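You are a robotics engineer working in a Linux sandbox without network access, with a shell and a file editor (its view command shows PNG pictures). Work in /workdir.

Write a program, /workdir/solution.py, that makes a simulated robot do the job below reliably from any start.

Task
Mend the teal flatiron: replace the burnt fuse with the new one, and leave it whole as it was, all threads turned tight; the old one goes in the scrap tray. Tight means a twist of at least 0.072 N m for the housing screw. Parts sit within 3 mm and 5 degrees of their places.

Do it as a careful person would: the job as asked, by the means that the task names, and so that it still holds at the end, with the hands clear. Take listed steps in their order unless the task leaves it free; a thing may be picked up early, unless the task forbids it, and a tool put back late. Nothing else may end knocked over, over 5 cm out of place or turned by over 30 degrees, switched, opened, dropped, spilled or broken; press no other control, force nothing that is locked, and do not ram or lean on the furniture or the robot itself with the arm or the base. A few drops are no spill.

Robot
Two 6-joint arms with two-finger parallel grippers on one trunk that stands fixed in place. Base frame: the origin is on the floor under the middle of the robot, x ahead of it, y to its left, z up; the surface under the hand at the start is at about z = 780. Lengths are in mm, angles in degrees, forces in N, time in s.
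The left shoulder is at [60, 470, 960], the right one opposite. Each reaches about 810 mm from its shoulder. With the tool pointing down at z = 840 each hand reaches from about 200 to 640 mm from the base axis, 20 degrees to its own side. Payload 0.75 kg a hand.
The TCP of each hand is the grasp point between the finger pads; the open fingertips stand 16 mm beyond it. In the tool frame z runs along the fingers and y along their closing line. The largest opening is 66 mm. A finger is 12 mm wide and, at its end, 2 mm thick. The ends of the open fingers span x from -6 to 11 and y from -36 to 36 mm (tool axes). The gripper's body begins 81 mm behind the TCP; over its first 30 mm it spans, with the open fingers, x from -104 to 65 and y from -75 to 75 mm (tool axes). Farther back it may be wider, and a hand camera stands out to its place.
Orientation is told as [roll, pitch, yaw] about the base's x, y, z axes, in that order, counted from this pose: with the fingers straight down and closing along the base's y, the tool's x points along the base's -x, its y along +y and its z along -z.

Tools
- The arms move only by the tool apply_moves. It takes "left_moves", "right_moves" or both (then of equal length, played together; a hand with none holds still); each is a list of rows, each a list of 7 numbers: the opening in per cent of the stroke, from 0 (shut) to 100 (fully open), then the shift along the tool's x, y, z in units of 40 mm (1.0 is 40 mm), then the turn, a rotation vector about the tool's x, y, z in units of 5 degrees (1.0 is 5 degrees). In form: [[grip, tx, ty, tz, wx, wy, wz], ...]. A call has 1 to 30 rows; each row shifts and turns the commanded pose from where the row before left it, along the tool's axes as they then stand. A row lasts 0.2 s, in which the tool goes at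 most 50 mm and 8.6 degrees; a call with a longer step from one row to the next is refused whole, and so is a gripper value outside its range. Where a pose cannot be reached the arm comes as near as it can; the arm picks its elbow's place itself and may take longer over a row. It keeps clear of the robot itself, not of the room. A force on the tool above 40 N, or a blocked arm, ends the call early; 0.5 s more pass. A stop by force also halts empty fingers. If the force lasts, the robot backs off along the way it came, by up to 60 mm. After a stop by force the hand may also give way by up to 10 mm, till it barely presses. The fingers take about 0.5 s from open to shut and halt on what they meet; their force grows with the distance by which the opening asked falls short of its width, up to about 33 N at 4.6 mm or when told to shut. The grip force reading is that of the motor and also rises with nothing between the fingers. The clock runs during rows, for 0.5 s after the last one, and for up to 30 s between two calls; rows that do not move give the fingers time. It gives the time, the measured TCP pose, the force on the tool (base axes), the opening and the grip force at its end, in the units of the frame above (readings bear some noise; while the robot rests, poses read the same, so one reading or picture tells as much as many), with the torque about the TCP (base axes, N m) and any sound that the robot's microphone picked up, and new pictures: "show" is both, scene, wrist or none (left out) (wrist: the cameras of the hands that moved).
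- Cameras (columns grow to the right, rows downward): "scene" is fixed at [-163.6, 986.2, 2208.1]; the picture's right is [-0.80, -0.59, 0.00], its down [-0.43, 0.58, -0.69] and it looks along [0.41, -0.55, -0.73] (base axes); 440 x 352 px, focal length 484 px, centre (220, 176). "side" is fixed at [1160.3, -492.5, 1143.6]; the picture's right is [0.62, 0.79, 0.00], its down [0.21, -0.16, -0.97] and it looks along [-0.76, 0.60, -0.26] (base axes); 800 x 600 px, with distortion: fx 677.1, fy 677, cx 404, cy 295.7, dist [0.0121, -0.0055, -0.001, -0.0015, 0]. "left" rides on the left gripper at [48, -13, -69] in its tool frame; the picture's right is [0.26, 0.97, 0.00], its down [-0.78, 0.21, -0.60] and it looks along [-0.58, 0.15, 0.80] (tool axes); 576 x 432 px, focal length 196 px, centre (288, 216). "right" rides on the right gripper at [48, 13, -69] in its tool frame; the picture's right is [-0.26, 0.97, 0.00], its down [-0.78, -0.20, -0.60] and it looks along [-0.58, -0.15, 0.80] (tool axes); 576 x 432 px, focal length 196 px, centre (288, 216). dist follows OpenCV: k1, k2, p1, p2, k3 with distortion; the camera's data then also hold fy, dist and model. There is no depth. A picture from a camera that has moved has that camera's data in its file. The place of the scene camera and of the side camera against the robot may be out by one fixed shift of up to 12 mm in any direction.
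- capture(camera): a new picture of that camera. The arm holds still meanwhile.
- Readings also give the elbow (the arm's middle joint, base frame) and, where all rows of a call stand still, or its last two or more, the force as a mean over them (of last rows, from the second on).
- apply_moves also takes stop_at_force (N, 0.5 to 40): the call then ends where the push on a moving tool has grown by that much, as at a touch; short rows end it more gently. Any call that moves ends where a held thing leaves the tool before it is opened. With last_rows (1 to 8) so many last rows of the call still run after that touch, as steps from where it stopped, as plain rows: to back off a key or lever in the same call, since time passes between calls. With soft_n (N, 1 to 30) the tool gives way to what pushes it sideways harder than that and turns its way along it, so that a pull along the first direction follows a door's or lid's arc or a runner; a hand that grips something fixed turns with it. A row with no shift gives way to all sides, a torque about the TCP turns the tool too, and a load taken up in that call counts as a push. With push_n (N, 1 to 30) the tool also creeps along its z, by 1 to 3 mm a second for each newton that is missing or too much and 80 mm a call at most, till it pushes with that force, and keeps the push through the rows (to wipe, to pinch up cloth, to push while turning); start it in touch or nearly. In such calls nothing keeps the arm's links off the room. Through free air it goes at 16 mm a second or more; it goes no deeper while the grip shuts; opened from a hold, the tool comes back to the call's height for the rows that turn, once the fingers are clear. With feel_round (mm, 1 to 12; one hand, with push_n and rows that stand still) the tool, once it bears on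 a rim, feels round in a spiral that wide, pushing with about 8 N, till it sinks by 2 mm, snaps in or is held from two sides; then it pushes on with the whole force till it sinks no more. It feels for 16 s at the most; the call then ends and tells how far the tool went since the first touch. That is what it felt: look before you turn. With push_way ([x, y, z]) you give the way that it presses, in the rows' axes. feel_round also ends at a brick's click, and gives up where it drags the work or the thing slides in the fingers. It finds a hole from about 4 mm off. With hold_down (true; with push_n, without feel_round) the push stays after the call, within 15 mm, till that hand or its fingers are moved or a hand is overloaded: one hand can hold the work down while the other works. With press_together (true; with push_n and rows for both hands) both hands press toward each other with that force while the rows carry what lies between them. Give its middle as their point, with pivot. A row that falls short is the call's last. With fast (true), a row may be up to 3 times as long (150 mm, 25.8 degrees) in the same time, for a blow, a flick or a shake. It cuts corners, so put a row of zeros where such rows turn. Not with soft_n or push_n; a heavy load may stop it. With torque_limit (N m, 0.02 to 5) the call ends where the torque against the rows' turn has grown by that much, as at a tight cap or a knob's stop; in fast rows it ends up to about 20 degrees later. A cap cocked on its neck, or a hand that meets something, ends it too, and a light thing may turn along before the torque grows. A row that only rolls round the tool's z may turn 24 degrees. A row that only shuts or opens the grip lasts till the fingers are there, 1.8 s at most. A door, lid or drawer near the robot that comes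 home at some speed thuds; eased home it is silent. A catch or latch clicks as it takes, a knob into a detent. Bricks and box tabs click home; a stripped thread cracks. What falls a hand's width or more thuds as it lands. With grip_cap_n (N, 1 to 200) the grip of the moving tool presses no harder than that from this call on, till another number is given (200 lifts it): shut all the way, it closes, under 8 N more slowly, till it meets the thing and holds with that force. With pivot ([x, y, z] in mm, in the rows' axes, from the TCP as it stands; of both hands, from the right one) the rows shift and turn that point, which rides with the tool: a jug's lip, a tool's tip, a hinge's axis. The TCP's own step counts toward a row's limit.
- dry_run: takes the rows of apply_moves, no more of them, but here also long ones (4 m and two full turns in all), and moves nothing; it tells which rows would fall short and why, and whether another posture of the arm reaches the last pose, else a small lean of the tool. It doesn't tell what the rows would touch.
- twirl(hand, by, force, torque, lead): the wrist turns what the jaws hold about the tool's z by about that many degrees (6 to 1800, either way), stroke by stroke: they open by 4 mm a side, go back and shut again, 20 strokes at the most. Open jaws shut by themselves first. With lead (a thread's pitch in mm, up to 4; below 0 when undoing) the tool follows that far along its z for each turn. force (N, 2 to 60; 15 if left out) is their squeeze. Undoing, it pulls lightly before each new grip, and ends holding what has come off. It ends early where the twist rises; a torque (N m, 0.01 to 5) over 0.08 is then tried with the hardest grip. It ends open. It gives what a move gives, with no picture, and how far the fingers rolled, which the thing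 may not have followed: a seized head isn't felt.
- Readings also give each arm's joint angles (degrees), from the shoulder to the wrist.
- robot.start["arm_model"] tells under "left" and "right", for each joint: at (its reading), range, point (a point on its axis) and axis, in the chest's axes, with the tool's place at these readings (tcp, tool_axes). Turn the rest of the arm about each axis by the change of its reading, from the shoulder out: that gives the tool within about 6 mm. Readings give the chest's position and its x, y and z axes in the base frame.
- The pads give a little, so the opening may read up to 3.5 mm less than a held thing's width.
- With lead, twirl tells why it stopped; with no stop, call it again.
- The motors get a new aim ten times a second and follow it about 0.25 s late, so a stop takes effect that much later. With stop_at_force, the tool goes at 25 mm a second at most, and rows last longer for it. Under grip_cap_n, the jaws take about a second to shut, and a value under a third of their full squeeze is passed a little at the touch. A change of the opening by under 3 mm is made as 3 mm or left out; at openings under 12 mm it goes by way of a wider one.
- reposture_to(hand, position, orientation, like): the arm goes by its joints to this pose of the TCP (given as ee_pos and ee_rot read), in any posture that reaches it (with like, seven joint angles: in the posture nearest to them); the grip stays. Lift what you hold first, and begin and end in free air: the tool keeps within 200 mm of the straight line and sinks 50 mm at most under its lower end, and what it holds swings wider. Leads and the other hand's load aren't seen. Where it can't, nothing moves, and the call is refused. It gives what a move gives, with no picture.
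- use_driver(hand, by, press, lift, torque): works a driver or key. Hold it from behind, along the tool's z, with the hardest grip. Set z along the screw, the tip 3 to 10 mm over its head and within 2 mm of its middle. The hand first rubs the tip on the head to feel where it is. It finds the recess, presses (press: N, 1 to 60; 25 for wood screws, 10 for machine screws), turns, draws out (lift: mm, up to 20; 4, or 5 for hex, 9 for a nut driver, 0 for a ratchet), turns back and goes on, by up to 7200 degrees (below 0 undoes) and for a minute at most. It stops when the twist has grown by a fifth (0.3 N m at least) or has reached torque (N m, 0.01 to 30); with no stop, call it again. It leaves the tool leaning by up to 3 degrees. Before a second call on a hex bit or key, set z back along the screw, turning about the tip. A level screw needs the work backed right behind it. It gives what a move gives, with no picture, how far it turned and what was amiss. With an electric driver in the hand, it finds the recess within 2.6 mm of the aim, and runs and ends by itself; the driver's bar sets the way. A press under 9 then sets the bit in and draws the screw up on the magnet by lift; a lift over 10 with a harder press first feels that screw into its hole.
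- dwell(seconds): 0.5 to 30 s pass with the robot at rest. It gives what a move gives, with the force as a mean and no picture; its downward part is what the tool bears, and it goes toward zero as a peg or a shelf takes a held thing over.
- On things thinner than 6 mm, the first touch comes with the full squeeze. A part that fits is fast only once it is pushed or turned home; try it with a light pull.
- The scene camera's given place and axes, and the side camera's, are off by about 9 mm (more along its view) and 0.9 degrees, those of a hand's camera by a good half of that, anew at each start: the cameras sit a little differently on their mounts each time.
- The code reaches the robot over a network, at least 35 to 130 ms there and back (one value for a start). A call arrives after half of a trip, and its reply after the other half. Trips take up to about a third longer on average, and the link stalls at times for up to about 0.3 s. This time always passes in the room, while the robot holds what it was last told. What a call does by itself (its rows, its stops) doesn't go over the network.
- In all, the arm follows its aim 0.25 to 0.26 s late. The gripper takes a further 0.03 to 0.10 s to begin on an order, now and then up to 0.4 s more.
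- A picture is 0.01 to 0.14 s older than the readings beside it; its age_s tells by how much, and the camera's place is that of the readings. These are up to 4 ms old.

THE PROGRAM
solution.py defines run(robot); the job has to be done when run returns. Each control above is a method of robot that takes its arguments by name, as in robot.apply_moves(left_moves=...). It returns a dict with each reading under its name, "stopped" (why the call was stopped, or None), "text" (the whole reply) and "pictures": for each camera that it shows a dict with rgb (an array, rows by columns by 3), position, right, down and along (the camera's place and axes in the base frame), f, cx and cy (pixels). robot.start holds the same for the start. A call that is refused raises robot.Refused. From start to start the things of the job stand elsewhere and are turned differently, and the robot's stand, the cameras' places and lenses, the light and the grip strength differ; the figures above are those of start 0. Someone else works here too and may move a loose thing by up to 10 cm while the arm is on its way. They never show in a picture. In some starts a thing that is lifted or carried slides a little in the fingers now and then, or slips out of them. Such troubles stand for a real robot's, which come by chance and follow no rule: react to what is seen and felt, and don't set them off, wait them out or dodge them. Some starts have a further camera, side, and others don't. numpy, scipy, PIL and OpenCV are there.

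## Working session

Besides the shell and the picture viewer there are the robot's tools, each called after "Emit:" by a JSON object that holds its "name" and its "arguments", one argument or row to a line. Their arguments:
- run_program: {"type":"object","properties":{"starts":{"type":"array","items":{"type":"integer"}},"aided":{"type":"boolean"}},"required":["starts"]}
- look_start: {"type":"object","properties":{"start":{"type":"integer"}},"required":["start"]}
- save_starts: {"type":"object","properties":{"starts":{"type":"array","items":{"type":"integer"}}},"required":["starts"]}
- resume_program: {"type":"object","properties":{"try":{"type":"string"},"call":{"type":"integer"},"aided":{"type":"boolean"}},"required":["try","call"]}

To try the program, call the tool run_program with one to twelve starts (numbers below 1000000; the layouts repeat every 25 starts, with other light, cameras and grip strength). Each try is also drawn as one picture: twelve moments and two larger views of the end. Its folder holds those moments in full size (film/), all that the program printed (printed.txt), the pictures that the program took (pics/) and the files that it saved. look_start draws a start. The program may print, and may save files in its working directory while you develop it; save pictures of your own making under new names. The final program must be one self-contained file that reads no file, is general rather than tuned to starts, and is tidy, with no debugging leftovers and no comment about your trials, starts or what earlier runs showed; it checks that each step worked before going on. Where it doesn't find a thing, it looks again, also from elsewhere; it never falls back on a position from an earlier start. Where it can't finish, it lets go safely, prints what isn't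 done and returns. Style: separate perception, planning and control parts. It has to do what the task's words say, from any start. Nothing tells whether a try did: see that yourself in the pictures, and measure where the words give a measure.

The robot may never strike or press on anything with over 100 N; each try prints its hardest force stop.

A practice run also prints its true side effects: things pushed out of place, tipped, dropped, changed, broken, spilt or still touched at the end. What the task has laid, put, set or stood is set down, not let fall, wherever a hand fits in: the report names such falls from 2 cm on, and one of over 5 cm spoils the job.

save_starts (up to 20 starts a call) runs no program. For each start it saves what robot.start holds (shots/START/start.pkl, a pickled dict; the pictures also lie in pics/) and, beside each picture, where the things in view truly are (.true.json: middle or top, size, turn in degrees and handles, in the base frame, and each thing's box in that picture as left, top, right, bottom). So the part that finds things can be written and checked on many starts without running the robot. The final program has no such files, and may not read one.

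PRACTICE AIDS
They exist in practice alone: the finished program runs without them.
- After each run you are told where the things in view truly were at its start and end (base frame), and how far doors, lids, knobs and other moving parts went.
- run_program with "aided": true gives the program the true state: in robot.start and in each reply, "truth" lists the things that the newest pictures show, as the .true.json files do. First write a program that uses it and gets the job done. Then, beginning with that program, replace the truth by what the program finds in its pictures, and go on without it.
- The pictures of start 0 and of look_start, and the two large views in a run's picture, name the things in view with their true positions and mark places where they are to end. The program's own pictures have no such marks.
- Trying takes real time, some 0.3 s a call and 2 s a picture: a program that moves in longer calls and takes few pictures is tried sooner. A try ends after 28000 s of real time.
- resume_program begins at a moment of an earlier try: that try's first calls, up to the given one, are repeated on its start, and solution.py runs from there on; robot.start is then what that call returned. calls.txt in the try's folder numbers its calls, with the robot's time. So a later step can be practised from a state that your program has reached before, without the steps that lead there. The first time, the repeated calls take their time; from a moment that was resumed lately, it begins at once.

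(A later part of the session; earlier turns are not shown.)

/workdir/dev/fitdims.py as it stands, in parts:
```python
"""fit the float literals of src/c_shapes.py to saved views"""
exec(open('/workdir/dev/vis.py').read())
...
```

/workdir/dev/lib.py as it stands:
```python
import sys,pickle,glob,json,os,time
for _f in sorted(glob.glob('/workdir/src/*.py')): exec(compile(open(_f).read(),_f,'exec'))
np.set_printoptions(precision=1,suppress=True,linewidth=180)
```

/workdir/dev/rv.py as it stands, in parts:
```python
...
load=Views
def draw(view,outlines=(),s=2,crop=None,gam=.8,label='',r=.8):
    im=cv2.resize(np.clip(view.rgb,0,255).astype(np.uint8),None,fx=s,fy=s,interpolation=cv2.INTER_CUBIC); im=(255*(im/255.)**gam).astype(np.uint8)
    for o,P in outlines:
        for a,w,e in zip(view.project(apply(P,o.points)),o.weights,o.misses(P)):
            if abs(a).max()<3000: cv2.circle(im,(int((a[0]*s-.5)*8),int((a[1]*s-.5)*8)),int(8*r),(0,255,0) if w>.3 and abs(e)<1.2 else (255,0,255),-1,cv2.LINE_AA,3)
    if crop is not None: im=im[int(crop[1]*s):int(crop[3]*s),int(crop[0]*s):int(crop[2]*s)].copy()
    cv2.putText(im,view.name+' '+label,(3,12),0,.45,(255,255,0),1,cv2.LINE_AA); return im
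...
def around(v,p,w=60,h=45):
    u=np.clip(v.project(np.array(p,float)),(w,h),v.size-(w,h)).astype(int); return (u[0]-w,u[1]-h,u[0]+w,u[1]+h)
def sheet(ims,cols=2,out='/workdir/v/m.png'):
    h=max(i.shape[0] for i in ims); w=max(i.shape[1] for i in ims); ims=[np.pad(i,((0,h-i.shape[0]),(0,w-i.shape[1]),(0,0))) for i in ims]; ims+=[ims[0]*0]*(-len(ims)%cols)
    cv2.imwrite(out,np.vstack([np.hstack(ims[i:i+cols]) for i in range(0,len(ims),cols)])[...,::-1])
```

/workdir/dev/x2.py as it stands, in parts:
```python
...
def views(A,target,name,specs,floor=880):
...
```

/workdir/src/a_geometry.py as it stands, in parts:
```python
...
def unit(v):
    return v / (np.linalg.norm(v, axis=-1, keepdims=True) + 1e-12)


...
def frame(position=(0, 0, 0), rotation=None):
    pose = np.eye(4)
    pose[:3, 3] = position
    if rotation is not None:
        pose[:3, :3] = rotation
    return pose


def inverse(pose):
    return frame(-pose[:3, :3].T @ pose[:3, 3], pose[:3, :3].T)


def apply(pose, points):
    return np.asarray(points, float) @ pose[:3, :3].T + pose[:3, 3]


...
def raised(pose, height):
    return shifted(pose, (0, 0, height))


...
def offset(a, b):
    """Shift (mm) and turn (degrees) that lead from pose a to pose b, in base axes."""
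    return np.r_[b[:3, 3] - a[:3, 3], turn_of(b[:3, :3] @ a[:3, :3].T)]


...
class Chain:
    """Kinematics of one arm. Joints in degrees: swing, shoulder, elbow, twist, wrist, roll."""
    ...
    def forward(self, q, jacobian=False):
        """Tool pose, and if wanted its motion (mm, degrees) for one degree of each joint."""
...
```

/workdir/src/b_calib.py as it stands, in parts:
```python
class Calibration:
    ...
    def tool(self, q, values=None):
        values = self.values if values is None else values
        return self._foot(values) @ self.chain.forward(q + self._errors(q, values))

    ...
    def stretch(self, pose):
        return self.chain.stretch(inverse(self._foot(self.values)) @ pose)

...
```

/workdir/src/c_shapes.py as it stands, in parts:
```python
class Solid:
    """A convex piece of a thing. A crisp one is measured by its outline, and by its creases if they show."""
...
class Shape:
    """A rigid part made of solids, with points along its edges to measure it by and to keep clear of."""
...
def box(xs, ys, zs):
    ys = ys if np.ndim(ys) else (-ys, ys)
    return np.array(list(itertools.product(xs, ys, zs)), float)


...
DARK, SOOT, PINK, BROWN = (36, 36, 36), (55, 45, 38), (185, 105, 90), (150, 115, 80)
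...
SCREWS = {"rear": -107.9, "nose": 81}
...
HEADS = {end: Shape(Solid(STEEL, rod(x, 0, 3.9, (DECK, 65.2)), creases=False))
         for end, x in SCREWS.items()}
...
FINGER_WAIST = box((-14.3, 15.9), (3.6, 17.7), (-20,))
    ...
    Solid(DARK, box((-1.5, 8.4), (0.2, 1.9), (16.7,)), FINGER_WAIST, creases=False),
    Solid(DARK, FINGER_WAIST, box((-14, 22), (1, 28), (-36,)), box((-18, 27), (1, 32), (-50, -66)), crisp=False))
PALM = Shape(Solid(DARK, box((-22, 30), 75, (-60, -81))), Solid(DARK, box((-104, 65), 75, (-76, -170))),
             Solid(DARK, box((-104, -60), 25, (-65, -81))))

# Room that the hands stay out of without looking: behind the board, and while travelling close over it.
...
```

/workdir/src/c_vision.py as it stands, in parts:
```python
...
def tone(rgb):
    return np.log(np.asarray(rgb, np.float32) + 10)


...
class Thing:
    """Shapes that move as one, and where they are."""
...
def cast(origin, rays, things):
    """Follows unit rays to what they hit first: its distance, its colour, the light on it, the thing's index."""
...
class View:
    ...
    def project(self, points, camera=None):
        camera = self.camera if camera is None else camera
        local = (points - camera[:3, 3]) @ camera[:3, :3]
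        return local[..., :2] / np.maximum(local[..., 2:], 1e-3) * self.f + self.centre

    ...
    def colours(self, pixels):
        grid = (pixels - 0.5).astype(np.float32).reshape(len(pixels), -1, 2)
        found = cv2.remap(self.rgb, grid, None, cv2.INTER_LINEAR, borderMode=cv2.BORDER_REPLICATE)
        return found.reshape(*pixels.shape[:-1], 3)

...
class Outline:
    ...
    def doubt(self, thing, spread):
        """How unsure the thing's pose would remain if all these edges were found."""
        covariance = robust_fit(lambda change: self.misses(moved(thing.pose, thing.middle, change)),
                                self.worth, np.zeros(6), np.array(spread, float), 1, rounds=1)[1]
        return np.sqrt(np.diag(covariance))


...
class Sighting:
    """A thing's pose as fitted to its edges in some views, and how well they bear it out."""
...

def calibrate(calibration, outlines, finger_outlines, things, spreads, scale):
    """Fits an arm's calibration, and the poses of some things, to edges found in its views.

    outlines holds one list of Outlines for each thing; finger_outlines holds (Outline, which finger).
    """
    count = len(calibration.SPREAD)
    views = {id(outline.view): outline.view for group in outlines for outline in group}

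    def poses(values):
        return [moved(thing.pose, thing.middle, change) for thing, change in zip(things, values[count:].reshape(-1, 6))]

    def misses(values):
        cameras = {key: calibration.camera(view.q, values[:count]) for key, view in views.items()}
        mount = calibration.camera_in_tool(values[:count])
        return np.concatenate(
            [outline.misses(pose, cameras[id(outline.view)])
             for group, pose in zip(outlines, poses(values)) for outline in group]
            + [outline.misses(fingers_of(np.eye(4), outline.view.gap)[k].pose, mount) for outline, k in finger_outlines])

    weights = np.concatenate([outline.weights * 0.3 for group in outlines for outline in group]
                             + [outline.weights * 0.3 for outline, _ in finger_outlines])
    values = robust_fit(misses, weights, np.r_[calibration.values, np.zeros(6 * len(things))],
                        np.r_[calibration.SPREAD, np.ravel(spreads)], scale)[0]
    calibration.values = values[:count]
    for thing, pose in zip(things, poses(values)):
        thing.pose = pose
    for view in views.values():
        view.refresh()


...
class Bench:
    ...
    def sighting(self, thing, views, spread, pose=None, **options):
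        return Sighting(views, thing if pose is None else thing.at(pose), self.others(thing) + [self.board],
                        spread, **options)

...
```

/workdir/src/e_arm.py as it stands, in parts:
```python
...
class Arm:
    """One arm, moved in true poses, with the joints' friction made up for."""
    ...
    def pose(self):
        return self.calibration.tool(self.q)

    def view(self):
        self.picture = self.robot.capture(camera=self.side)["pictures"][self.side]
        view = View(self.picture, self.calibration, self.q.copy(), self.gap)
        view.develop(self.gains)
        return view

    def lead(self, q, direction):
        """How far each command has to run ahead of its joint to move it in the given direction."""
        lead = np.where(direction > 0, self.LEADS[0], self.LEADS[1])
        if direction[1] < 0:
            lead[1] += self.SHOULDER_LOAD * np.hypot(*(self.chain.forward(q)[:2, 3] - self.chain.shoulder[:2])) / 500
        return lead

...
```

```bash
cd /workdir && cat dev/mock.py
```

```text
"""kinematic mock: python3 dev/mock.py START [until] -> mock/START/log.txt"""
import sys,os,pickle,json,glob
os.environ['OMP_NUM_THREADS']='1'; os.environ['OPENBLAS_NUM_THREADS']='1'
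N=int(sys.argv[1]); os.makedirs('/workdir/mock/%d'%N,exist_ok=True); os.chdir('/workdir/mock/%d'%N)
for _f in sorted(glob.glob('/workdir/src/*.py'))+['/workdir/dev/trace.py']+os.environ.get('EXTRA','').split(): exec(compile(open(_f).read(),_f,'exec'))
cv2.setNumThreads(1)
rng=np.random.default_rng(N)
EVENTS=[a for a in sys.argv[2:] if ':' in a]
_UNTIL=next((a for a in sys.argv[2:] if ':' not in a),None)
class MArm: pass
class Mock:
    class Refused(Exception): pass
    def __init__(s):
        st=pickle.load(open('/workdir/shots/%d/start.pkl'%(N%25),'rb')); s.t=0
        T={}
        for c in ('scene','left','right','side'):
            f='/workdir/shots/%d/pics/000_%s.true.json'%(N%25,c)
            if os.path.exists(f):
                for t in json.load(open(f))['things']: T.setdefault(t['name'],t)
        X,Y,_=T['black skirt']['centre']; s.iron=frame((X,Y,792),turn([0,0,90])); s.home=s.iron.copy()
        s.parts=iron_parts(); s.seated={k:k!='new fuse' for k in s.parts}
        def lay(th,t): return frame((t['centre'][0],t['centre'][1],792),turn([0,0,t['yaw']]))@frame(-np.r_[th.middle[:2],th.foot])
        f=s.parts['new fuse']; f.pose=lay(f,T['new fuse'])
        s.tray=Thing([TRAY],np.eye(4)); s.tray.pose=lay(s.tray,T['scrap tray'])
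        s.extra=[Thing([Shape(Solid((40,40,44),box((-100,0),16,(0,31))),Solid(STEEL,box((0,100),3,(5,11))))],np.eye(4)),Thing([Shape(Solid(BROWN,box((-30,30),18,(0,8))))],np.eye(4))]
        s.extra[0].pose=lay(s.extra[0],T.get('cross screwdriver',{'centre':(X-55,Y-280),'yaw':-90})); s.extra[1].pose=lay(s.extra[1],{'centre':(X+130,Y-198),'yaw':90})
        s.table=Thing([Shape(Solid((40,45,65),box((-900,900),(-600,400),(-30,-12))))],s.home)
        s.out={'rear':0.0,'nose':0.0}; s.held=None; s.arms={}; s.sounds=[]; s.needle_in=True; s.worst={}
        for side in('left','right'):
            a=MArm(); a.side=side; a.chain=Chain(st['arm_model'][side],np.array([0,0,960.]))
            a.q=a.chain.joints_of(st[side+'_joint angles']); a.cmd=a.chain.forward(a.q); p=a.pic=st['pictures'][side]
            cam=frame(p['position'],Rotation.from_matrix(np.array([p['right'],p['down'],p['along']]).T).as_matrix())
            a.cal=Calibration(a.chain,inverse(pose_of_reading(st[side+'_ee_pos'],st[side+'_ee_rot']))@cam); a.cal.values=rng.normal(size=21)*Calibration.SPREAD*.7
            a.gap=a.opening=66.; a.fz=0; a.on=None; a.free=a.q.copy(); s.arms[side]=a
        s.start=dict(st); s.start.update(s.reply())
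    def reply(s,stopped=None):
        r={'stopped':stopped,'time_s':round(s.t,1),'text':''.join('heard: %s\n'%x for x in s.sounds)}; s.sounds=[]
        for k,a in s.arms.items():
            p=a.chain.forward(a.q); j=np.zeros(7); j[Chain.USED]=a.q*a.chain.signs
            r.update({k+'_ee_pos':p[:3,3].round(1).tolist(),k+'_ee_rot':Rotation.from_matrix(p[:3,:3]@TOOL_DOWN).as_euler('xyz',degrees=True).round(1).tolist(),k+'_joint angles':j.round(1).tolist(),
                k+'_force':(rng.normal(size=3)*.6+(0,0,a.fz)).round(1).tolist(),k+'_ft_torque':[0,0,0],k+'_finger_gap':round(a.gap,1),k+'_finger_force':0.})
        return r
    def body(s):
        return Thing([SOLEPLATE]+[p.shapes[0] for k,p in s.parts.items() if s.seated[k] and (k!='needle' or s.seated['housing'])],s.iron)
    def things(s):
        h=s.parts['housing']; top=s.iron if s.seated['housing'] else h.pose
        return [s.body(),s.tray,*s.extra]+[p for k,p in s.parts.items() if not s.seated[k]]+([] if s.seated['housing'] else [Thing([NEEDLE],top)])+[Thing([HEADS[e]],raised(top,np.clip(o/360*.8,0,5))) for e,o in s.out.items()]
    def capture(s,camera):
        a=s.arms[camera]; v=View(a.pic,a.cal,a.q,a.gap); px=v.pixel_grid(1)
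        d,c,l,o=cast(v.eye,v.rays(px),s.things()+v.fingers+[Thing([BOARD],s.home),s.table]); c=c*l[:,None]; c[o<0]=170
        im=cv2.GaussianBlur(c.reshape(576,432,3).transpose(1,0,2).astype(np.float32),(0,0),.6)*(1.05,1,.93)+rng.normal(size=(432,576,3))*2
        s.t+=.1; truth=[{'name':'soleplate','centre':apply(s.iron,(0,0,0)).round(1).tolist(),'yaw':round(heading(s.iron),1),'tilt':0}]+[{'name':k,'centre':p.place.round(1).tolist(),'yaw':round(heading(p.pose),1),'tilt':0} for k,p in s.parts.items() if not s.seated[k]]
        return {'pictures':{camera:dict(a.pic,rgb=im.clip(0,255).astype(np.uint8))},'truth':truth}
    def support(s,part,pose):
        """height of the part's origin at which it bears, and the seat if it is that"""
        for seat in part.seats(s.iron):
            d=np.linalg.norm((apply(pose,part.middle)-apply(seat,part.middle))[:2]); yaw=abs(offset(pose,seat)[5])
            if d<5 and yaw<20 or d<14 and part.size>50 and yaw<20:
                ok=(d<1.2 and yaw<(4 if part.size<50 else 1.2)) or s.inside
                s.inside=ok and pose[2,3]<seat[2,3]+part.mouth-.2
                return (seat[2,3],seat) if ok else (seat[2,3]+part.mouth,None)
        s.inside=False
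        return 792-part.foot+(TRAY_FLOOR if np.linalg.norm((apply(pose,part.middle)-s.tray.place)[:2])<45 else 0),None
    def step(s,a):
        if a.chain.stretch(a.cmd)>a.chain.upper+a.chain.fore-.2: log('MOCK unreachable command',a.chain.stretch(a.cmd))
        c=a.chain.solve(a.cmd); c[5]=a.q[5]+wrap(c[5]-a.q[5]); neg=Arm.LEADS[1].copy(); neg[1]+=Arm.SHOULDER_LOAD*np.hypot(*(a.cmd[:2,3]-a.chain.shoulder[:2]))/500
        if (c<a.chain.low).any() or (c>a.chain.high).any(): log('MOCK joint limit',c)
        n=rng.normal(size=6)*Arm.JUMP*.5; before=a.cal.tool(a.q)
        a.free=np.where(c-a.free>Arm.LEADS[0],c-Arm.LEADS[0]+abs(n),np.where(c-a.free<neg,c-neg-abs(n),a.free)); tool=a.cal.tool(a.free); depth=0
        tip=apply(inverse(s.iron)@tool,TIP_CORNERS); mid=tip.mean(0)
        if s.held and s.held[0] is a:
            _,part,g=s.held; pose=tool@g; z,seat=s.support(part,pose); depth=z-pose[2,3]
        elif s.seated['housing']:
            if any(np.hypot(mid[0]-x,mid[1])<12 for x in SCREWS.values()): depth=DECK-tip[:,2].min()
            if np.hypot(mid[0]-NEEDLE_X,mid[1])<6 and a.gap<15: depth=NEEDLE.high[2]+2*(not s.needle_in)-tip[:,2].min()
        a.fz=1.6*max(depth,0); a.q=a.cal.joints(raised(tool,depth)) if depth>0 else a.free.copy(); tool=a.cal.tool(a.q)
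        if s.held and s.held[0] is a: part.pose=tool@g
        if a.on in s.out: s.out[a.on]=np.clip(s.out[a.on]-turn_of(before[:3,:3].T@tool[:3,:3])[2]*.88,-13,6.2*360)
        if a.opening>a.gap:
            a.on=None; a.gap=a.opening
            if s.held and s.held[0] is a:
                s.held=None; z,seat=s.support(part,part.pose); log('MOCK release',part.name,'fall %.1f'%(part.pose[2,3]-z),'seated' if seat is not None else '')
                if seat is not None: s.seated[part.name]=True
                else: part.pose=frame(np.r_[part.place[:2],z+part.foot],turn([0,0,heading(part.pose)]))@frame(-np.r_[part.middle[:2],part.foot])
        elif a.opening<a.gap and a.on is None:
            a.gap=a.opening
            for e,x in SCREWS.items():
                if s.seated['housing'] and np.hypot(mid[0]-x,mid[1])<4 and tip[:,2].min()<DECK+3+s.out[e]/450 and a.opening<7.5: a.on=e; a.gap=7.5
            for k,p in s.parts.items():
                pose=s.iron if s.seated[k] else p.pose
                for h in p.holds:
                    d=apply(inverse(tool)@pose,h.touch)-(PAD_X,0,h.depth); across=abs((inverse(pose)@tool)[1,1])>.7
                    if a.on is None and np.linalg.norm(d)<5 and a.opening<h.width and (across==(h.headings[0]==0) or k=='needle'):
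                        log('MOCK grasp',k,d); a.on=k; a.gap=h.width
                        if k=='needle': s.needle_in=False; s.sounds.append('pop'); continue
                        if k=='housing' and min(s.out.values())<6.19*360: log('MOCK screws not free',s.out)
                        s.inside=s.seated[k]; s.seated[k]=False; p.pose=pose; s.held=a,p,inverse(tool)@pose@frame(rng.normal(size=3)*.3*(not s.inside))
        load=[s.held[1]] if s.held and s.held[0] is a and not s.inside else []
        obst=[t for t in s.things() if not(s.held and t is s.held[1]) and t.shapes[0] not in HEADS.values()]
        key=tuple((tool[:3,3]//8).tolist())
        if key not in s.worst:
            c=s.worst[key]=clearance(hand_of(tool,a.gap),obst,3); c2=clearance(load,[t for t in obst if t.shapes!=[NEEDLE]],3)
            if c<-2.5 or c2<-2.5 and a.fz==0: log('MOCK overlap hand %.1f load %.1f at'%(c,c2),tool[:3,3])
    def apply_moves(s,left_moves=None,right_moves=None,push_n=None,**k):
        a=s.arms['left' if left_moves else 'right']; rows=np.array(left_moves or right_moves); assert 1<=len(rows)<=30
        for r in rows:
            assert 0<=r[0]<=100.0001 and np.linalg.norm(r[1:4])*40<=50 and np.linalg.norm(r[4:])*5<=(24 if not r[1:6].any() else 8.6),r
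            a.opening=r[0]*.66; a.cmd=a.cmd@frame(r[1:4]*40,turn(r[4:]*5)); s.step(a); s.t+=.2
        if push_n and a.fz>0:
            if s.held and s.inside and s.held[1].snap and push_n>=s.held[1].snap: s.sounds.append('snap')
            if not s.held and not s.needle_in: s.needle_in=True; s.sounds.append('snap')
        s.t+=.6
        return s.reply()
    def reposture_to(s,hand,position,orientation,like):
        a=s.arms[hand]; a.cmd=pose_of_reading(position,orientation); s.step(a); s.t+=.8; return s.reply()
M=Mock(); _SAVE_PICS=True
run(M)
log('MOCK end',M.seated,M.out,'needle',M.needle_in,'old fuse from tray',M.parts['burnt fuse'].place-M.tray.place)
```

```bash
cd /workdir && cat > /tmp/a.py <<'E'
exec(open('/workdir/dev/rv.py').read())
np.set_printoptions(precision=2,suppress=True,linewidth=200)
D=[]
for run in sorted(glob.glob('/workdir/runs/055_start*')):
    V=load(run)
    for d in V.D:
        ch=Chain(V.model[d['side']],np.array([0,0,960.])); cam=ch.forward(d['q'])@d['mount']
        p=d['pic']; c=frame(p['position'],Rotation.from_matrix(np.array([p['right'],p['down'],p['along']]).T).as_matrix())
        D.append(np.r_[offset(cam,c),p.get('age_s',0)])
D=np.array(D); print(len(D)); print(np.percentile(D,[1,10,50,90,99],axis=0)); print(V.D[0]['pic'].keys())
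E
python3 /tmp/a.py; grep -n "stance\|<ready\|VIEW\|sight" runs/055_start62/log.txt | sed -n 30,75p | cut -c1-200
```

```text
656
[[-0.83 -1.03 -0.46 -0.2  -0.17 -0.11  0.02]
 [-0.41 -0.5  -0.25 -0.13 -0.11 -0.07  0.02]
 [-0.03 -0.09  0.01 -0.01 -0.02  0.    0.04]
 [ 0.5   0.28  0.29  0.09  0.13  0.06  0.08]
 [ 0.95  0.65  0.65  0.17  0.22  0.12  0.12]]
dict_keys(['position', 'right', 'down', 'along', 'f', 'cx', 'cy', 'age_s'])
66: 106.5   39  VIEW 15 right 
68: 106.5   39  sight iron q0.77 n301 d [-0.  -0.1  0.  -0.  -0.  -0. ] sd [0.5 0.4 0.7 0.4 0.3 0.2]
70: 112.2   41  VIEW 16 right 
72: 112.2   41  sight iron q0.76 n297 d [-0.  0.  0.  0. -0.  0.] sd [0.4 0.6 1.  0.5 0.5 0.4]
74: 115.0   43  VIEW 17 right 
76: 115.0   43  sight iron q0.57 n265 d [-0. -0.  0. -0.  0. -0.] sd [0.5 0.6 0.8 0.4 0.4 0.3]
77: 115.0   43  sight iron q0.76 n2464 d [ 0. -0. -0. -0.  0.  0.] sd [0. 0. 0. 0. 0. 0.]
81: 122.5   45  VIEW 18 right 
84: 126.7   47  VIEW 19 right soleplate [813, -235, 815] y147.0 t180| screw [867, -293, 823] yNone tNone| screw [889, -260, 823] yNone tNone
88: 131.1   49  VIEW 20 right scrap tray [465, -190, 804] y-90.0 t0
91: 137.8   51  VIEW 21 right 
94: 141.8   53  VIEW 22 right 
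97: 146.3   55  VIEW 23 right 
100: 152.0   57  VIEW 24 right 
103: 155.6   59  VIEW 25 right 
106: 160.8   61  VIEW 26 right 
109: 167.1   63  VIEW 27 right 
114: 175.5   65 VIEW 28 right new fuse [311, 73, 799] y140.0 t0
119: 181.0   67     VIEW 29 right 
120: 181.0   67     sight iron q0.86 n248 d [-0.5 -0.3 -0.6 -0.1  0.1  0.1] sd [0.2 0.2 0.4 0.2 0.2 0.1]
122: 184.2   70    VIEW 30 right 
123: 184.2   70    sight iron q0.70 n158 d [ 0.6  0.1 -0.   0.5 -0.  -0.1] sd [0.1 0.4 0.4 0.3 0.2 0.2]
132: 203.9   82  VIEW 31 right heel rest [542, -207, 886] y0.0 t0
133: 203.9   82  sight heel rest q0.66 n86 d [-0.3  0.3 -0.9  0.8  0.   0.6] sd [0.2 0.3 0.6 0.7 0.5 0.4]
140: 214.8   92   VIEW 32 right heel rest [542, -208, 837] y-1.0 t0
141: 214.8   92   sight heel rest q0.78 n128 d [-0.7 -0.9 -2.3  0.   0.2 -0.5] sd [0.2 0.2 0.5 0.3 0.3 0.3]
145: 214.8   92  <stance stance(right rear lean 16 to 180 sw 22.5) 
147: 218.2   94   VIEW 33 right screw [404, 25, 850] y90.0 t0
148: 218.2   94   sight iron q0.79 n147 d [-0.6 -0.6 -0.6  0.   0.  -0. ] sd [0.2 0.3 0.3 0.2 0.2 0.2]
150: 220.7   97  VIEW 34 right 
151: 220.7   97  sight iron q0.82 n104 d [-0.1 -0.2  0.1  0.4  0.4  0.2] sd [0.2 0.4 0.4 0.2 0.2 0.3]
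152: 220.7   97 >turn_screw stance(right rear lean 16 to 180 sw 22.5) -0.35 12 5
155: 228.2  104  <ready [411.1  19.7 865.9] e[1.  1.2 0.1 0.3 0.3 0. ] F[-0.4 -3.1  5.5] tz 0.033 gap 22.5 
158: 236.7  107  VIEW 35 right screw [405, 25, 850] y147.0 t0| soleplate [405, 119, 822] y90.0 t0
159: 236.7  107  sight iron q0.72 n61 d [ 0.1  0.7 -0.4  0.1  0.2  0.2] sd [0.3 0.5 0.4 0.1 0.2 0.4]
162: 245.0  115  <ready [410.9  18.6 865.4] e[ 0.3 -0.6 -0.4 -0.3  0.6  0.1] F[ 0.8 -0.1 10.7] tz 0.005 gap 13.8 
165: 253.6  118  VIEW 36 right screw [406, 25, 851] y-157.0 t0| soleplate [406, 118, 822] y90.0 t0
166: 253.6  118  sight iron q0.75 n60 d [ 0.6 -0.1 -0.3  0.   0.1  0.3] sd [0.2 0.4 0.4 0.1 0.2 0.4]
167: 253.6  118 >turn_screw stance(right rear lean 16 to 180 sw 22.5) -7.16 22.50 3
170: 262.9  127  <ready [412.1  19.7 866. ] e[ 0.2  0.6  0.   0.1 -0.2 -0.2] F[-3.6 -4.5  3.5] tz -0.035 gap 13.0 
173: 271.2  130  VIEW 37 right screw [406, 25, 851] y-45.0 t0
174: 271.2  130  sight iron q0.65 n64 d [ 0.8 -0.5 -0.6  0.   0.2 -0.8] sd [0.2 0.4 0.3 0.1 0.2 0.3]
179: 279.4  138  <ready [411.9  19.3 865.9] e[ 0.5  0.7  0.3 -0.1 -0.1 -0. ] F[-3.  -3.5  4. ] tz -0.012 gap 13.4 
182: 287.7  141  VIEW 38 right screw [405, 25, 851] y77.0 t0| soleplate [405, 118, 822] y90.0 t0
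183: 287.7  141  sight iron q0.68 n66 d [ 0.3 -0.1 -0.5  0.   0.2 -0.2] sd [0.2 0.4 0.3 0.1 0.2 0.3]
186: 290.0  143  <ready [411.3  17.4 865.8] e[ 0.1 -1.2  0.  -0.2 -0.1 -0.2] F[1.8 2.1 9.2] tz -0.006 gap 13.7 
```

```bash
cd /workdir && grep -n -A3 "capture" dev/*.py | head -60; head -12 runs/055_start62/calls.txt | cut -c1-200; ls runs/055_start62 runs/055_start62/pics | head -30
```

```text
dev/e13.py:9:        t=[x['centre'][2] for x in robot.capture(camera='left')['truth'] if x['name']=='teal housing']; log(t)
dev/e13.py-10-        if s[0][0][2]-t[0]>-20+3+.4*j: break
dev/e13.py-11-        go(L,T,step=1); L.grip(14); go(L,T,step=2,settle=True)
dev/e13.py-12-        rows(L,[[20,0,0,0,0,0,2.5]]*2)
--
dev/e35.py:16:    robot.capture(camera='side')
--
dev/e36.py:13:    robot.capture(camera='side')
--
dev/mock.py:48:    def capture(s,camera):
dev/mock.py-49-        a=s.arms[camera]; v=View(a.pic,a.cal,a.q,a.gap); px=v.pixel_grid(1)
dev/mock.py-50-        d,c,l,o=cast(v.eye,v.rays(px),s.things()+v.fingers+[Thing([BOARD],s.home),s.table]); c=c*l[:,None]; c[o<0]=170
dev/mock.py-51-        im=cv2.GaussianBlur(c.reshape(576,432,3).transpose(1,0,2).astype(np.float32),(0,0),.6)*(1.05,1,.93)+rng.normal(size=(432,576,3))*2
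--
dev/x2.py:23:    o=A.robot.capture(camera=cam)
dev/x2.py-24-    d={'pic':o['pictures'][cam],'truth':o.get('truth'),'reading':{k:v for k,v in A.reply.items() if k!='pictures'},'q':A.q.copy(),'side':cam,'cam':A.calibration.camera(A.q),'tool':A.pose,'gap':A.gap}
dev/x2.py-25-    pickle.dump(d,open(name+'.pkl','wb')); cv2.imwrite(name+'.png',d['pic']['rgb'][...,::-1])
dev/x2.py-26-    return o.get('truth')
--
dev/x2.py:34:        if s not in st.get('pictures',{}): st.setdefault('pictures',{})[s]=robot.capture(camera=s)['pictures'][s]
dev/x2.py-35-        A=Arm(robot,s); A.calibration.mount=np.array(CAL[s][0]); A.calibration.values=np.array(CAL[s][1]); out.append(A)
dev/x2.py-36-    return out
dev/x2.py-37-def down(A,T,tag='down',f=7,step=3):
--
dev/x2.py:49:    t=A.robot.capture(camera=A.side).get('truth') or []
dev/x2.py-50-    return [(x['centre'],x['yaw'],x['tilt'],x['foot_top_z']) for x in t if x['name']=='housing screw' and abs(x['centre'][1]-y)<30]
dev/x2.py-51-def look_pose(A,target,az,el,dist,spin=0,above=22):
dev/x2.py-52-    """tool pose whose camera sees target `above` degrees over the picture's middle, from azimuth/elevation"""
--
dev/xlib.py:42:        o=s.r.capture(camera=cam)
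dev/xlib.py-43-        d={k:v for k,v in o.items() if k not in('pictures',)}
dev/xlib.py-44-        d['pic']=o['pictures'][cam] if 'pictures' in o else o
dev/xlib.py-45-        d['reading']={k:v for k,v in s.last.items() if k!='pictures'}
1 0.8 s reposture_to
2 1.6 s reposture_to
3 7.6 s apply_moves
4 10.0 s apply_moves
5 10.1 s capture
6 12.6 s apply_moves
7 12.7 s capture
8 18.9 s apply_moves
9 19.0 s capture
10 22.1 s apply_moves
11 22.2 s capture
12 29.4 s apply_moves
runs/055_start62:
calls.txt
film
film.png
log.txt
moves.pkl
pics
printed.txt
solution.py
views.pkl

runs/055_start62/pics:
000_left.json
000_left.png
000_right.json
000_right.png
000_scene.json
000_scene.png
000_side.json
000_side.png
006_left.json
006_left.png
009_left.json
009_left.png
012_left.json
012_left.png
014_left.json
014_left.png
018_left.json
018_left.png
```

```bash
cd /workdir && cat > /tmp/a.py <<'E'
exec(open('/workdir/dev/rv.py').read())
np.set_printoptions(precision=2,suppress=True,linewidth=200)
ims=[]
V=load('055_start62')
for k in (34,35,37,40,44,48,52,56):
    v=V[k]; B=v.bench; iron=B.iron
    S=B.sighting(iron,[v],(2,2,1,.4,.4,1.5))
    t=[t for t in v.truth if t['name'].endswith('screw') or 'screw' in t['name'] and 'driver' not in t['name']]
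    t=min(t,key=lambda t:np.linalg.norm(np.array(t['centre'][:2])-v.tool[:2,3])); h=t['centre'][2]-850
    end=min(SCREWS,key=lambda e:np.linalg.norm(apply(iron.pose,(SCREWS[e],0,60))-v.tool[:3,3]))
    head=Thing([HEADS[end]],raised(S.pose,h))
    H=Sighting([v],head,[Thing([s for s in iron.shapes if s not in HEADS.values()],S.pose),B.board],(1.5,1.5,.3,.01,.01,.01),reaches=(5,3,2))
    d=apply(inverse(head.pose)@H.pose,head.middle)-head.middle
    print(k,end,h,'iron q%.2f'%S.quality,'head q%.2f n%d'%(H.quality,H.count),d,H.doubt[:3],'in tool',apply(inverse(v.tool)@H.pose,head.middle))
    ims.append(draw(v,[(H.outlines[0],H.pose)],s=5,crop=around(v,apply(H.pose,head.middle),32,26),r=1.5))
sheet(ims,4)
E
python3 /tmp/a.py
```

```text
34 rear 0.0 iron q0.81 head q0.61 n15 [ 0.06 -0.02  0.01] [0.34 0.36 0.3 ] in tool [-2.3   0.36 26.51]
35 rear 0.0 iron q0.70 head q0.30 n16 [-0.79 -0.02  0.01] [0.38 0.42 0.3 ] in tool [-2.88 -0.14 15.07]
37 rear 1.0 iron q0.67 head q0.28 n16 [-0.27 -0.14  0.01] [0.39 0.48 0.3 ] in tool [-1.8  -0.35 15.24]
40 rear 2.0 iron q0.66 head q0.30 n16 [-0.31  0.04  0.01] [0.38 0.39 0.3 ] in tool [ 0.34  0.25 13.78]
44 rear 5.0 iron q0.63 head q0.24 n16 [-0.01  0.07  0.  ] [0.41 0.46 0.3 ] in tool [ 1.54 -0.48 11.62]
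48 nose 1.0 iron q0.71 head q0.55 n18 [ 0.66 -0.52 -0.02] [0.37 0.3  0.3 ] in tool [ 3.77 -0.9  12.76]
52 nose 2.0 iron q0.69 head q0.42 n18 [ 1.31  1.09 -0.03] [0.4  0.43 0.3 ] in tool [ 6.94  0.99 11.52]
56 nose 3.0 iron q0.26 head q0.03 n13 [-0.1  -0.26  0.  ] [1.16 1.18 0.3 ] in tool [-2.45  1.53 55.14]
```

View /workdir/v/m.png

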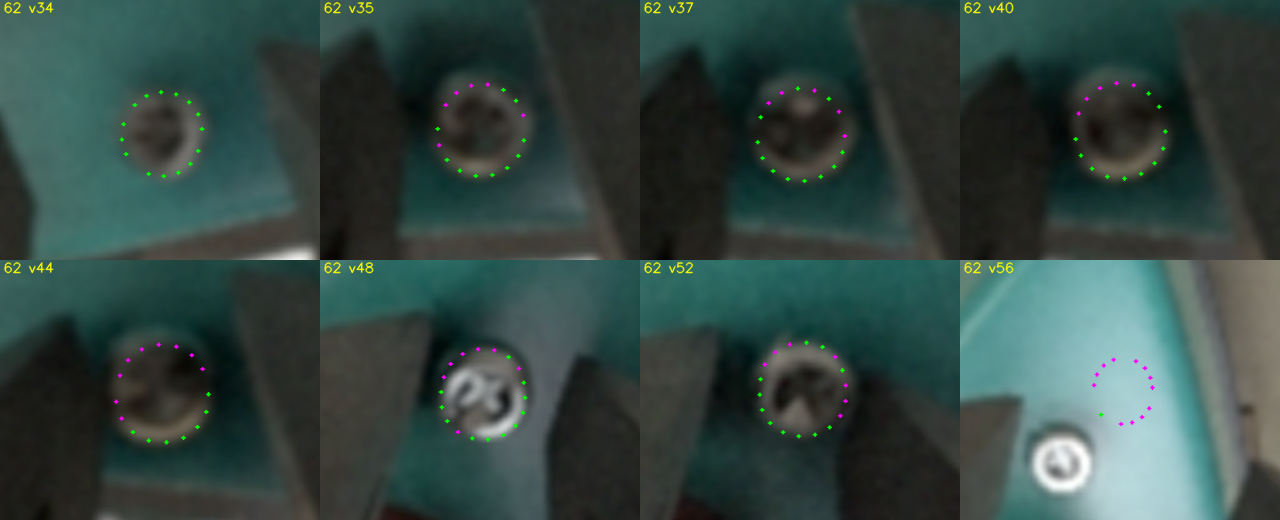

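```bash
cd /workdir && f=$(ls runs/*/t00.pkl | head -1); python3 -c "
import pickle,glob
for f in glob.glob('/workdir/runs/0[01]*/*.pkl')[:200]:
    try: d=pickle.load(open(f,'rb'))
    except Exception as e: continue
    if isinstance(d,dict) and 'pic' in d and 'q' not in d: print(f,list(d.keys())); break
"
```

```text
/workdir/runs/006_start5/v20.pkl ['stopped', 'text', 'taken', 'pic', 'reading']
```

```bash
cd /workdir && cat > /tmp/a.py <<'E'
exec(open('/workdir/dev/rv.py').read())
np.set_printoptions(precision=2,suppress=True,linewidth=200)
R=[[] for _ in range(6)]
for run in sorted(glob.glob('/workdir/runs/055_start*')):
    if '58' in run: continue
    model,_=pickle.load(open(run+'/views.pkl','rb')); M=pickle.load(open(run+'/moves.pkl','rb'))
    for side in('left','right'):
        ch=Chain(model[side],np.array([0,0,960.])); A=Arm.__new__(Arm); A.chain=ch; last=[None]*6
        for call,s,q0,c0,n,q1,c1,F,aim in M:
            if s!=side or n==0 or n>6 or F[2]>3: continue
            d=q1-q0; dc=c1-c0; r=c1-q1-A.lead(q1,dc); P,J=ch.forward(q1,True)
            for j in range(6):
                if abs(d[j])>(.3 if j<3 else .6) and d[j]*dc[j]>0:
                    g=J[2,j]/np.radians(500) if j<5 else P[2,1]
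                    R[j].append((r[j],np.sign(d[j]),g,last[j] if last[j] is not None else np.nan,aim is not None,J[2,2]/np.radians(500))); last[j]=r[j]
for j in range(6):
    X=np.array(R[j],float); X=X[~np.isnan(X[:,3])]; r=X[:,0]
    A=np.c_[X[:,1]>0,X[:,1]<0,X[:,2]*(X[:,1]>0),X[:,2]*(X[:,1]<0)]; c=np.linalg.lstsq(A,r,rcond=None)[0]
    B=np.c_[A,X[:,3]]; c2=np.linalg.lstsq(B,r,rcond=None)[0]
    print(j,len(r),'rms %.2f'%np.sqrt(np.mean(r**2)),'| prev only %.2f'%np.sqrt(np.mean((r-.7*X[:,3])**2)),'| static',c,'%.2f'%np.std(r-A@c),'| both',c2,'%.2f'%np.std(r-B@c2),'g range',np.percentile(X[:,2],[5,95]))
E
python3 /tmp/a.py
```

```text
0 138 rms 0.43 | prev only 0.49 | static [-0.   -0.06  0.    0.  ] 0.43 | both [-0.   -0.05  0.    0.    0.14] 0.43 g range [-0.  0.]
1 659 rms 1.25 | prev only 0.53 | static [-0.4  -1.   -0.91 -1.15] 1.18 | both [ 0.4  -0.5   0.39 -0.54  0.96] 0.43 g range [-1.21 -0.86]
2 433 rms 2.39 | prev only 0.93 | static [ 1.68  7.54  3.82 15.43] 1.96 | both [0.17 1.3  0.32 2.41 0.95] 0.64 g range [-0.69 -0.52]
3 72 rms 0.53 | prev only 0.60 | static [-0.03  0.01  3.08  2.15] 0.51 | both [-0.03  0.01  3.09  2.16 -0.01] 0.51 g range [-0.12  0.09]
4 630 rms 2.50 | prev only 0.87 | static [  1.18   0.57 -25.38 -15.91] 1.87 | both [-0.11  0.16 -1.95  0.14  0.98] 0.47 g range [-0.09  0.02]
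5 372 rms 2.91 | prev only 0.93 | static [-1.58 -1.38 15.96 23.95] 1.84 | both [-0.05 -0.05  1.76  0.66  0.97] 0.36 g range [-0.08  0.05]
```

```bash
cd /workdir && cat > /tmp/a.py <<'E'
exec(open('/workdir/dev/rv.py').read())
np.set_printoptions(precision=1,suppress=True,linewidth=200)
import sys
for run in sorted(glob.glob('/workdir/runs/055_start*')):
    model,_=pickle.load(open(run+'/views.pkl','rb')); M=pickle.load(open(run+'/moves.pkl','rb')); print(run[-7:],len(M))
    for side in('left','right'):
        ch=Chain(model[side],np.array([0,0,960.])); prev=np.zeros(6); k=0
        for call,s,q0,c0,n,q1,c1,F,aim in M:
            if s!=side: continue
            l=c1-q1; l[1]=max(l[1],0)+min(l[1]+3,0)
            if np.abs(l-prev).max()>2.2 and k<4: print('  ',side[0],call,'n',n,'lead before',c0-q0,'after',c1-q1,'stretch %.0f'%ch.stretch(ch.forward(c1)),'q',q1[2:].round()); prev=l; k+=1
E
python3 /tmp/a.py
```

```text
start50 220
   r 193 n 1 lead before [ 0.8 -0.3  0.1  0.3  0.3 -1.8] after [ 0.1 -1.8 -2.5  0.6  2.7 -2.3] stretch 569 q [ 54.   4.  74. -58.]
   r 255 n 1 lead before [ 0.1  1.5 -4.3  0.2  3.4 -2.3] after [ 0.   1.9 -5.1  0.4  3.9 -2. ] stretch 583 q [ 48.   5.  79. -58.]
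   r 265 n 1 lead before [ 0.3  1.8 -3.7  0.4  3.5 -2.1] after [ 0.3 -1.4 -2.9  0.6  2.8 -2.6] stretch 576 q [ 50.   5.  76. -60.]
start51 60
   r 74 n 5 lead before [-0.4  0.4  0.8 -0.3  0.1 -1.9] after [-0.8  2.8  0.5 -0.9  1.7 -2.2] stretch 478 q [ 87.  -2.  72. -54.]
   r 76 n 4 lead before [-1.2  3.2  1.  -0.4  2.2 -2. ] after [-0.1 -3.5 -1.3  0.6  0.6 -0.5] stretch 500 q [ 81.  -3.  82. -56.]
   r 78 n 12 lead before [-0.1 -3.  -1.2  0.5  0.5 -0.4] after [ 1.  -1.1  0.9  1.7  1.3 -2.7] stretch 409 q [105.  -7.  69. -67.]
   r 80 n 7 lead before [ 1.  -1.1  0.9  1.7  1.3 -2.7] after [ 2.6  3.6  1.3  2.1 -0.4 -5.1] stretch 406 q [106. -13.  69. -69.]
start52 320
   l 412 n 1 lead before [-1.4 -2.9 -0.2 -1.3 -0.5 -0.5] after [-2.2 -3.  -0.3 -2.3 -0.8 -0.4] stretch 509 q [77.  0. 68. 15.]
   l 415 n 1 lead before [-2.1 -2.1 -0.7 -2.1  0.1 -0.3] after [ 0.4  0.3 -0.6  0.3  0.7 -0.1] stretch 509 q [77. -1. 67. 15.]
start53 140
start54 280
start55 60
   r 72 n 6 lead before [-0.1 -3.2 -0.9  0.2 -0.4  0.1] after [-0.4 -6.2  0.2  0.  -0.  -0.4] stretch 576 q [47.  3. 91. 58.]
   r 73 n 16 lead before [-0.4 -6.2  0.2  0.  -0.  -0.4] after [0. 0. 0. 0. 0. 0.] stretch 577 q [47.  3. 94. 57.]
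   r 81 n 2 lead before [-0.  -3.6 -1.5  0.8  0.2 -0.3] after [-0.  -0.5 -2.6  0.8  1.2 -0.1] stretch 585 q [44.  6. 99. 18.]
   r 82 n 20 lead before [-0.  -0.5 -2.6  0.8  1.2 -0.1] after [-0.3 -1.2  1.1 -1.2  1.  -7.8] stretch 449 q [ 94.   2.  74. -41.]
start58 160
   r 52 n 12 lead before [ 0.1 -2.8 -0.2  0.2  0.1  0. ] after [ 0.4  0.4 -2.5 -0.4  0.9  0.2] stretch 594 q [ 36. -26.  73.  56.]
   r 61 n 1 lead before [ 0.2 -0.6 -0.3 -0.1  0.2  0.2] after [ 0.2 -0.9 -0.2 -0.2 -0.4  0.4] stretch 590 q [ 38. -26.  70.  59.]
   r 114 n 1 lead before [-0.2 -0.1 -0.9 -0.1  0.8  0.3] after [-0.1 -1.7 -2.8 -0.1  1.3  0.4] stretch 591 q [ 39.  18.  63. 119.]
   r 120 n 1 lead before [ 0.1 -0.1 -1.4 -0.1  0.5  0.3] after [ 0.1 -0.8 -0.5 -0.  -0.1  0.1] stretch 593 q [ 35.  17.  66. 120.]
start60 320
   r 104 n 1 lead before [ 0.4  0.5  0.2  0.3 -0.2 -2.1] after [ 0.3  1.4 -1.5  0.4  2.1 -2.7] stretch 491 q [ 84.   2.  60. -48.]
   r 146 n 4 lead before [ 0.2 -1.3 -3.1  0.2  3.  -2.3] after [-0.1  0.1 -3.8  0.3  3.5 -2. ] stretch 508 q [ 81.   1.  66. -32.]
   r 204 n 0 lead before [ 0.5  1.5 -2.4 -0.2  2.6 -4.5] after [ 0.5  1.5 -2.4 -0.1  2.5 -4.6] stretch 505 q [ 81.   2.  63. -45.]
   r 208 n 0 lead before [ 0.6  2.1 -3.6 -0.5  4.3 -7.1] after [ 0.6  2.1 -3.6 -0.5  4.2 -6.9] stretch 505 q [ 82.   3.  62. -47.]
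start62 360
   l 262 n 1 lead before [-1.6 -2.6 -0.3 -1.2 -0.1 -0.6] after [-2.6 -2.7 -0.3 -2.  -0.5 -0.4] stretch 449 q [96.  1. 63. 28.]
   l 265 n 1 lead before [-3.1 -2.2 -0.5 -2.8 -0.7 -0. ] after [-0.2  0.  -0.6 -0.3 -0.2 -0.4] stretch 449 q [96. -2. 62. 28.]
   l 306 n 1 lead before [-1.5 -2.5 -1.2 -1.3  0.3 -0.4] after [-2.5 -2.8 -1.1 -2.3 -0.8 -0.2] stretch 454 q [95.  1. 64. 24.]
   l 309 n 1 lead before [-1.6 -2.6 -1.  -1.6 -0.5 -0. ] after [-0.2 -0.2 -0.8  0.4 -0.1 -0.1] stretch 454 q [95. -0. 64. 24.]
start66 320
start67 300
   l 413 n 1 lead before [-1.5 -2.9  0.  -1.   0.2 -0.2] after [-2.2 -2.9 -0.3 -1.9  0.3 -0.3] stretch 485 q [85.  2. 67. 35.]
   l 417 n 1 lead before [-4.3 -0.1 -0.6 -3.8 -0.6 -0.6] after [-5.1  0.1 -0.6 -3.8 -1.1 -0.9] stretch 485 q [85.  2. 67. 35.]
   l 418 n 3 lead before [-5.1  0.1 -0.6 -3.8 -1.1 -0.9] after [-0.5 -2.4 -0.8 -0.6  0.4  0.1] stretch 492 q [84. -2. 70. 34.]
   r 82 n 26 lead before [ 0.2 -2.2 -0.7 -0.3 -0.1  0.3] after [ 0.3  0.3 -2.2  0.1  0.5  0.3] stretch 596 q [ 34.  14.  79. 138.]
   r 102 n 1 lead before [ 0.3 -0.1 -1.3 -0.1  0.6  0.4] after [ 0.1 -3.1  1.2  0.3 -0.7 -0. ] stretch 591 q [ 35.  14.  74. 115.]
   r 135 n 1 lead before [ 0.  -0.4 -0.2 -0.3  0.4 -0.1] after [-0.1 -0.1 -1.6 -0.   0.7 -0.2] stretch 593 q [ 37.  14.  74. 114.]
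start72 60
```

```bash
cd /workdir && cp -r src bak/03 && python3 - <<'E'
import re
p='src/c_shapes.py'; s=open(p).read()
s=s.replace('''    Solid(DARK, FINGER_WAIST, box((-14, 22), (1, 28), (-36,)), box((-18, 27), (1, 32), (-50, -66)), crisp=False))
PALM = Shape(Solid(DARK, box((-22, 30), 75, (-60, -81))), Solid(DARK, box((-104, 65), 75, (-76, -170))),
             Solid(DARK, box((-104, -60), 25, (-65, -81))))
''','''    Solid(DARK, FINGER_WAIST, box((-20, 21), (1, 26), (-36,)), box((-28, 28), (1, 29), (-58, -78)), crisp=False))
PALM = Shape(Solid(DARK, box((-104, 65), 80, (-76, -210))), Solid(DARK, box((38, 62), 30, (-61, -76))))
''')
open(p,'w').write(s)
p='src/c_vision.py'; s=open(p).read()
s=s.replace('''def calibrate(calibration,''','''def find_head(view, place, reach=10.0):
    """Where, level with a place and near it, a screw's head shows as a disc on the teal deck; or None."""
    step = 0.3
    axis = np.arange(-reach - 6, reach + 6, step)
    places = place + np.stack(np.meshgrid(axis, axis, [0], indexing="ij"), -1)[:, :, 0]
    tones = tone(view.colours(view.project(places)))
    teal = np.clip((tones[..., 1:].mean(-1) - tones[..., 0]) / 0.4, 0, 1)
    shown = cast(view.eye, unit(places.reshape(-1, 3) - view.eye), view.fingers)[3].reshape(teal.shape) < 0
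    shown = np.float32(ndimage.binary_erosion(shown, iterations=2))
    radius = np.hypot(*np.mgrid[-20:21, -20:21]) * step
    contrast = 0
    for sign, zone in ((-1, radius < 3.9), (1, (radius > 4.1) & (radius < 5.9))):
        kernel = np.float32(zone / zone.sum())
        contrast += sign * (cv2.filter2D(teal * shown, -1, kernel) + 0.03 * (sign < 0)) / (cv2.filter2D(shown, -1, kernel) + 0.03)
    contrast, places = contrast[20:-20, 20:-20], places[20:-20, 20:-20]
    best = np.unravel_index(contrast.argmax(), contrast.shape)
    return places[best] if contrast[best] > 0.3 else None, contrast[best]


def calibrate(calibration,''')
open(p,'w').write(s)
E
cat > /tmp/a.py <<'E'
exec(open('/workdir/dev/rv.py').read())
np.set_printoptions(precision=1,suppress=True,linewidth=200)
ims=[]
for run in sorted(glob.glob('/workdir/runs/055_start*')):
    V=load(run); o=[]; n=0
    for k,d in enumerate(V.D):
        if d['gap']>23 or k<25 or d['held']: continue
        v=V[k]; B=v.bench; iron=B.iron
        t=[t for t in v.truth if 'housing screw' in t['name']]
        if not t: continue
        t=min(t,key=lambda t:np.linalg.norm(np.array(t['centre'][:2])-v.tool[:2,3])); h=t['centre'][2]-850
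        end=min(SCREWS,key=lambda e:np.linalg.norm(apply(iron.pose,(SCREWS[e],0,60))-v.tool[:3,3]))
        if v.tool[2,3]>iron.pose[2,3]+100: continue
        S=B.sighting(iron,[v],(2,2,1,.4,.4,1.5)); P=apply(S.pose,(SCREWS[end],0,63.8+h))
        p,c=find_head(v,P); o.append('%s%.2f%s'%(end[0],c,'' if p is None else str((p-P)[:2]).replace(' ',' ')))
        n+=1
        if n%7==1 or c<.4:
            im=draw(v,[],s=3,gam=.7)
            if p is not None:
                for a in v.project(p+3.9*np.c_[np.cos(np.arange(12)*np.pi/6),np.sin(np.arange(12)*np.pi/6),np.zeros(12)]): cv2.circle(im,(int(a[0]*3),int(a[1]*3)),1,(255,255,0),-1)
            x=around(v,P,24,20); im=im[x[1]*3:x[3]*3,x[0]*3:x[2]*3].copy(); cv2.putText(im,v.name+' %.2f'%c,(2,10),0,.4,(255,255,0)); ims.append(im)
    print(run[-2:],' '.join(o[::3]))
sheet(ims[:48],8)
E
python3 /tmp/a.py
```

```text
50 r0.81[-0.1 -0.1] r0.73[ 0.2 -0.4] r0.84[-0.1 -1.3] r0.79[ 0.5 -1.9]
51 
52 r0.76[ 0.2 -0.1] r0.79[-0.1 -0.4] r0.77[-0.7 -0.7] r0.76[ 0.2 -0.1] r0.75[-0.1 -0.4] r0.71[-0.1  0.2] n0.54[-0.1  2. ] n0.47[-0.1  1.4] n0.54[-0.4  2. ] n0.47[0.2 1.7] n0.61[-0.4  1.7] n0.59[-0.4  1.4] n0.57[ 0.2 -0.1]
53 r0.82[ 0.2 -0.1] r0.67[-0.1 -0.4] r0.71[ 0.2 -0.7] n0.55[-1.3  2.3] n0.42[-2.2  2.9] n0.55[-0.4  0.5]
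54 r0.73[ 0.2 -0.4] r0.78[-0.1 -0.4] r0.79[-0.4 -0.4] r0.72[-0.4 -0.4] r0.69[-0.4 -0.4] r0.75[-0.1 -0.7] r0.66[-0.4 -0.1]
55 
58 r0.77[ 0.2 -0.1] r0.76[ 0.2 -0.4] r0.79[-0.1 -0.7] r0.75[-0.4 -0.1] r0.68[-1.  -0.7]
60 r0.74[-0.1 -0.4] r0.66[0.2 0.5] r0.73[-0.1 -0.4] r0.61[1.1 0.5]
62 r0.82[0.2 0.2] r0.70[ 0.5 -0.4] r0.62[ 0.2 -0.7] r0.63[-0.1 -0.1] n0.58[-0.4  1.7] n0.54[-0.1  2. ] n0.50[-1.  2.] n0.49[-0.4  1.1] n-0.03 n0.56[-0.1  1.1] n0.60[-0.4  1.1] n0.70[-0.7  1.4] n0.60[-1.   0.2] n0.50[-1.   0.5]
66 r0.81[-0.1 -0.1] r0.82[-0.4 -0.7] r0.77[-0.1  0.2] r0.69[-0.1 -0.7] r0.73[-0.4 -0.4] r0.70[-0.4 -0.4] n0.58[-0.7  0.5] n0.46[-0.7 -0.1] n0.50[-0.7  3.5] n0.46[-0.7 -0.1] n0.49[-0.1  2.9] n0.52[-1.6  2. ] n0.57[-1.3  3.2] n0.38[-2.2  2.6] n0.34[-7.3  5.3]
67 r0.80[ 0.5 -0.4] r0.73[ 0.5 -0.4] r0.57[ 0.2 -0.4] r0.57[ 0.2 -0.7] r0.58[ 0.8 -0.7] r0.52[ 0.2 -1. ] n0.45[-0.7  1.1] n0.57[-0.1  2.6] n0.58[0.2 1.1] n0.62[-0.4  1.1] n0.55[-0.4  1.1] n-0.01
72 
```

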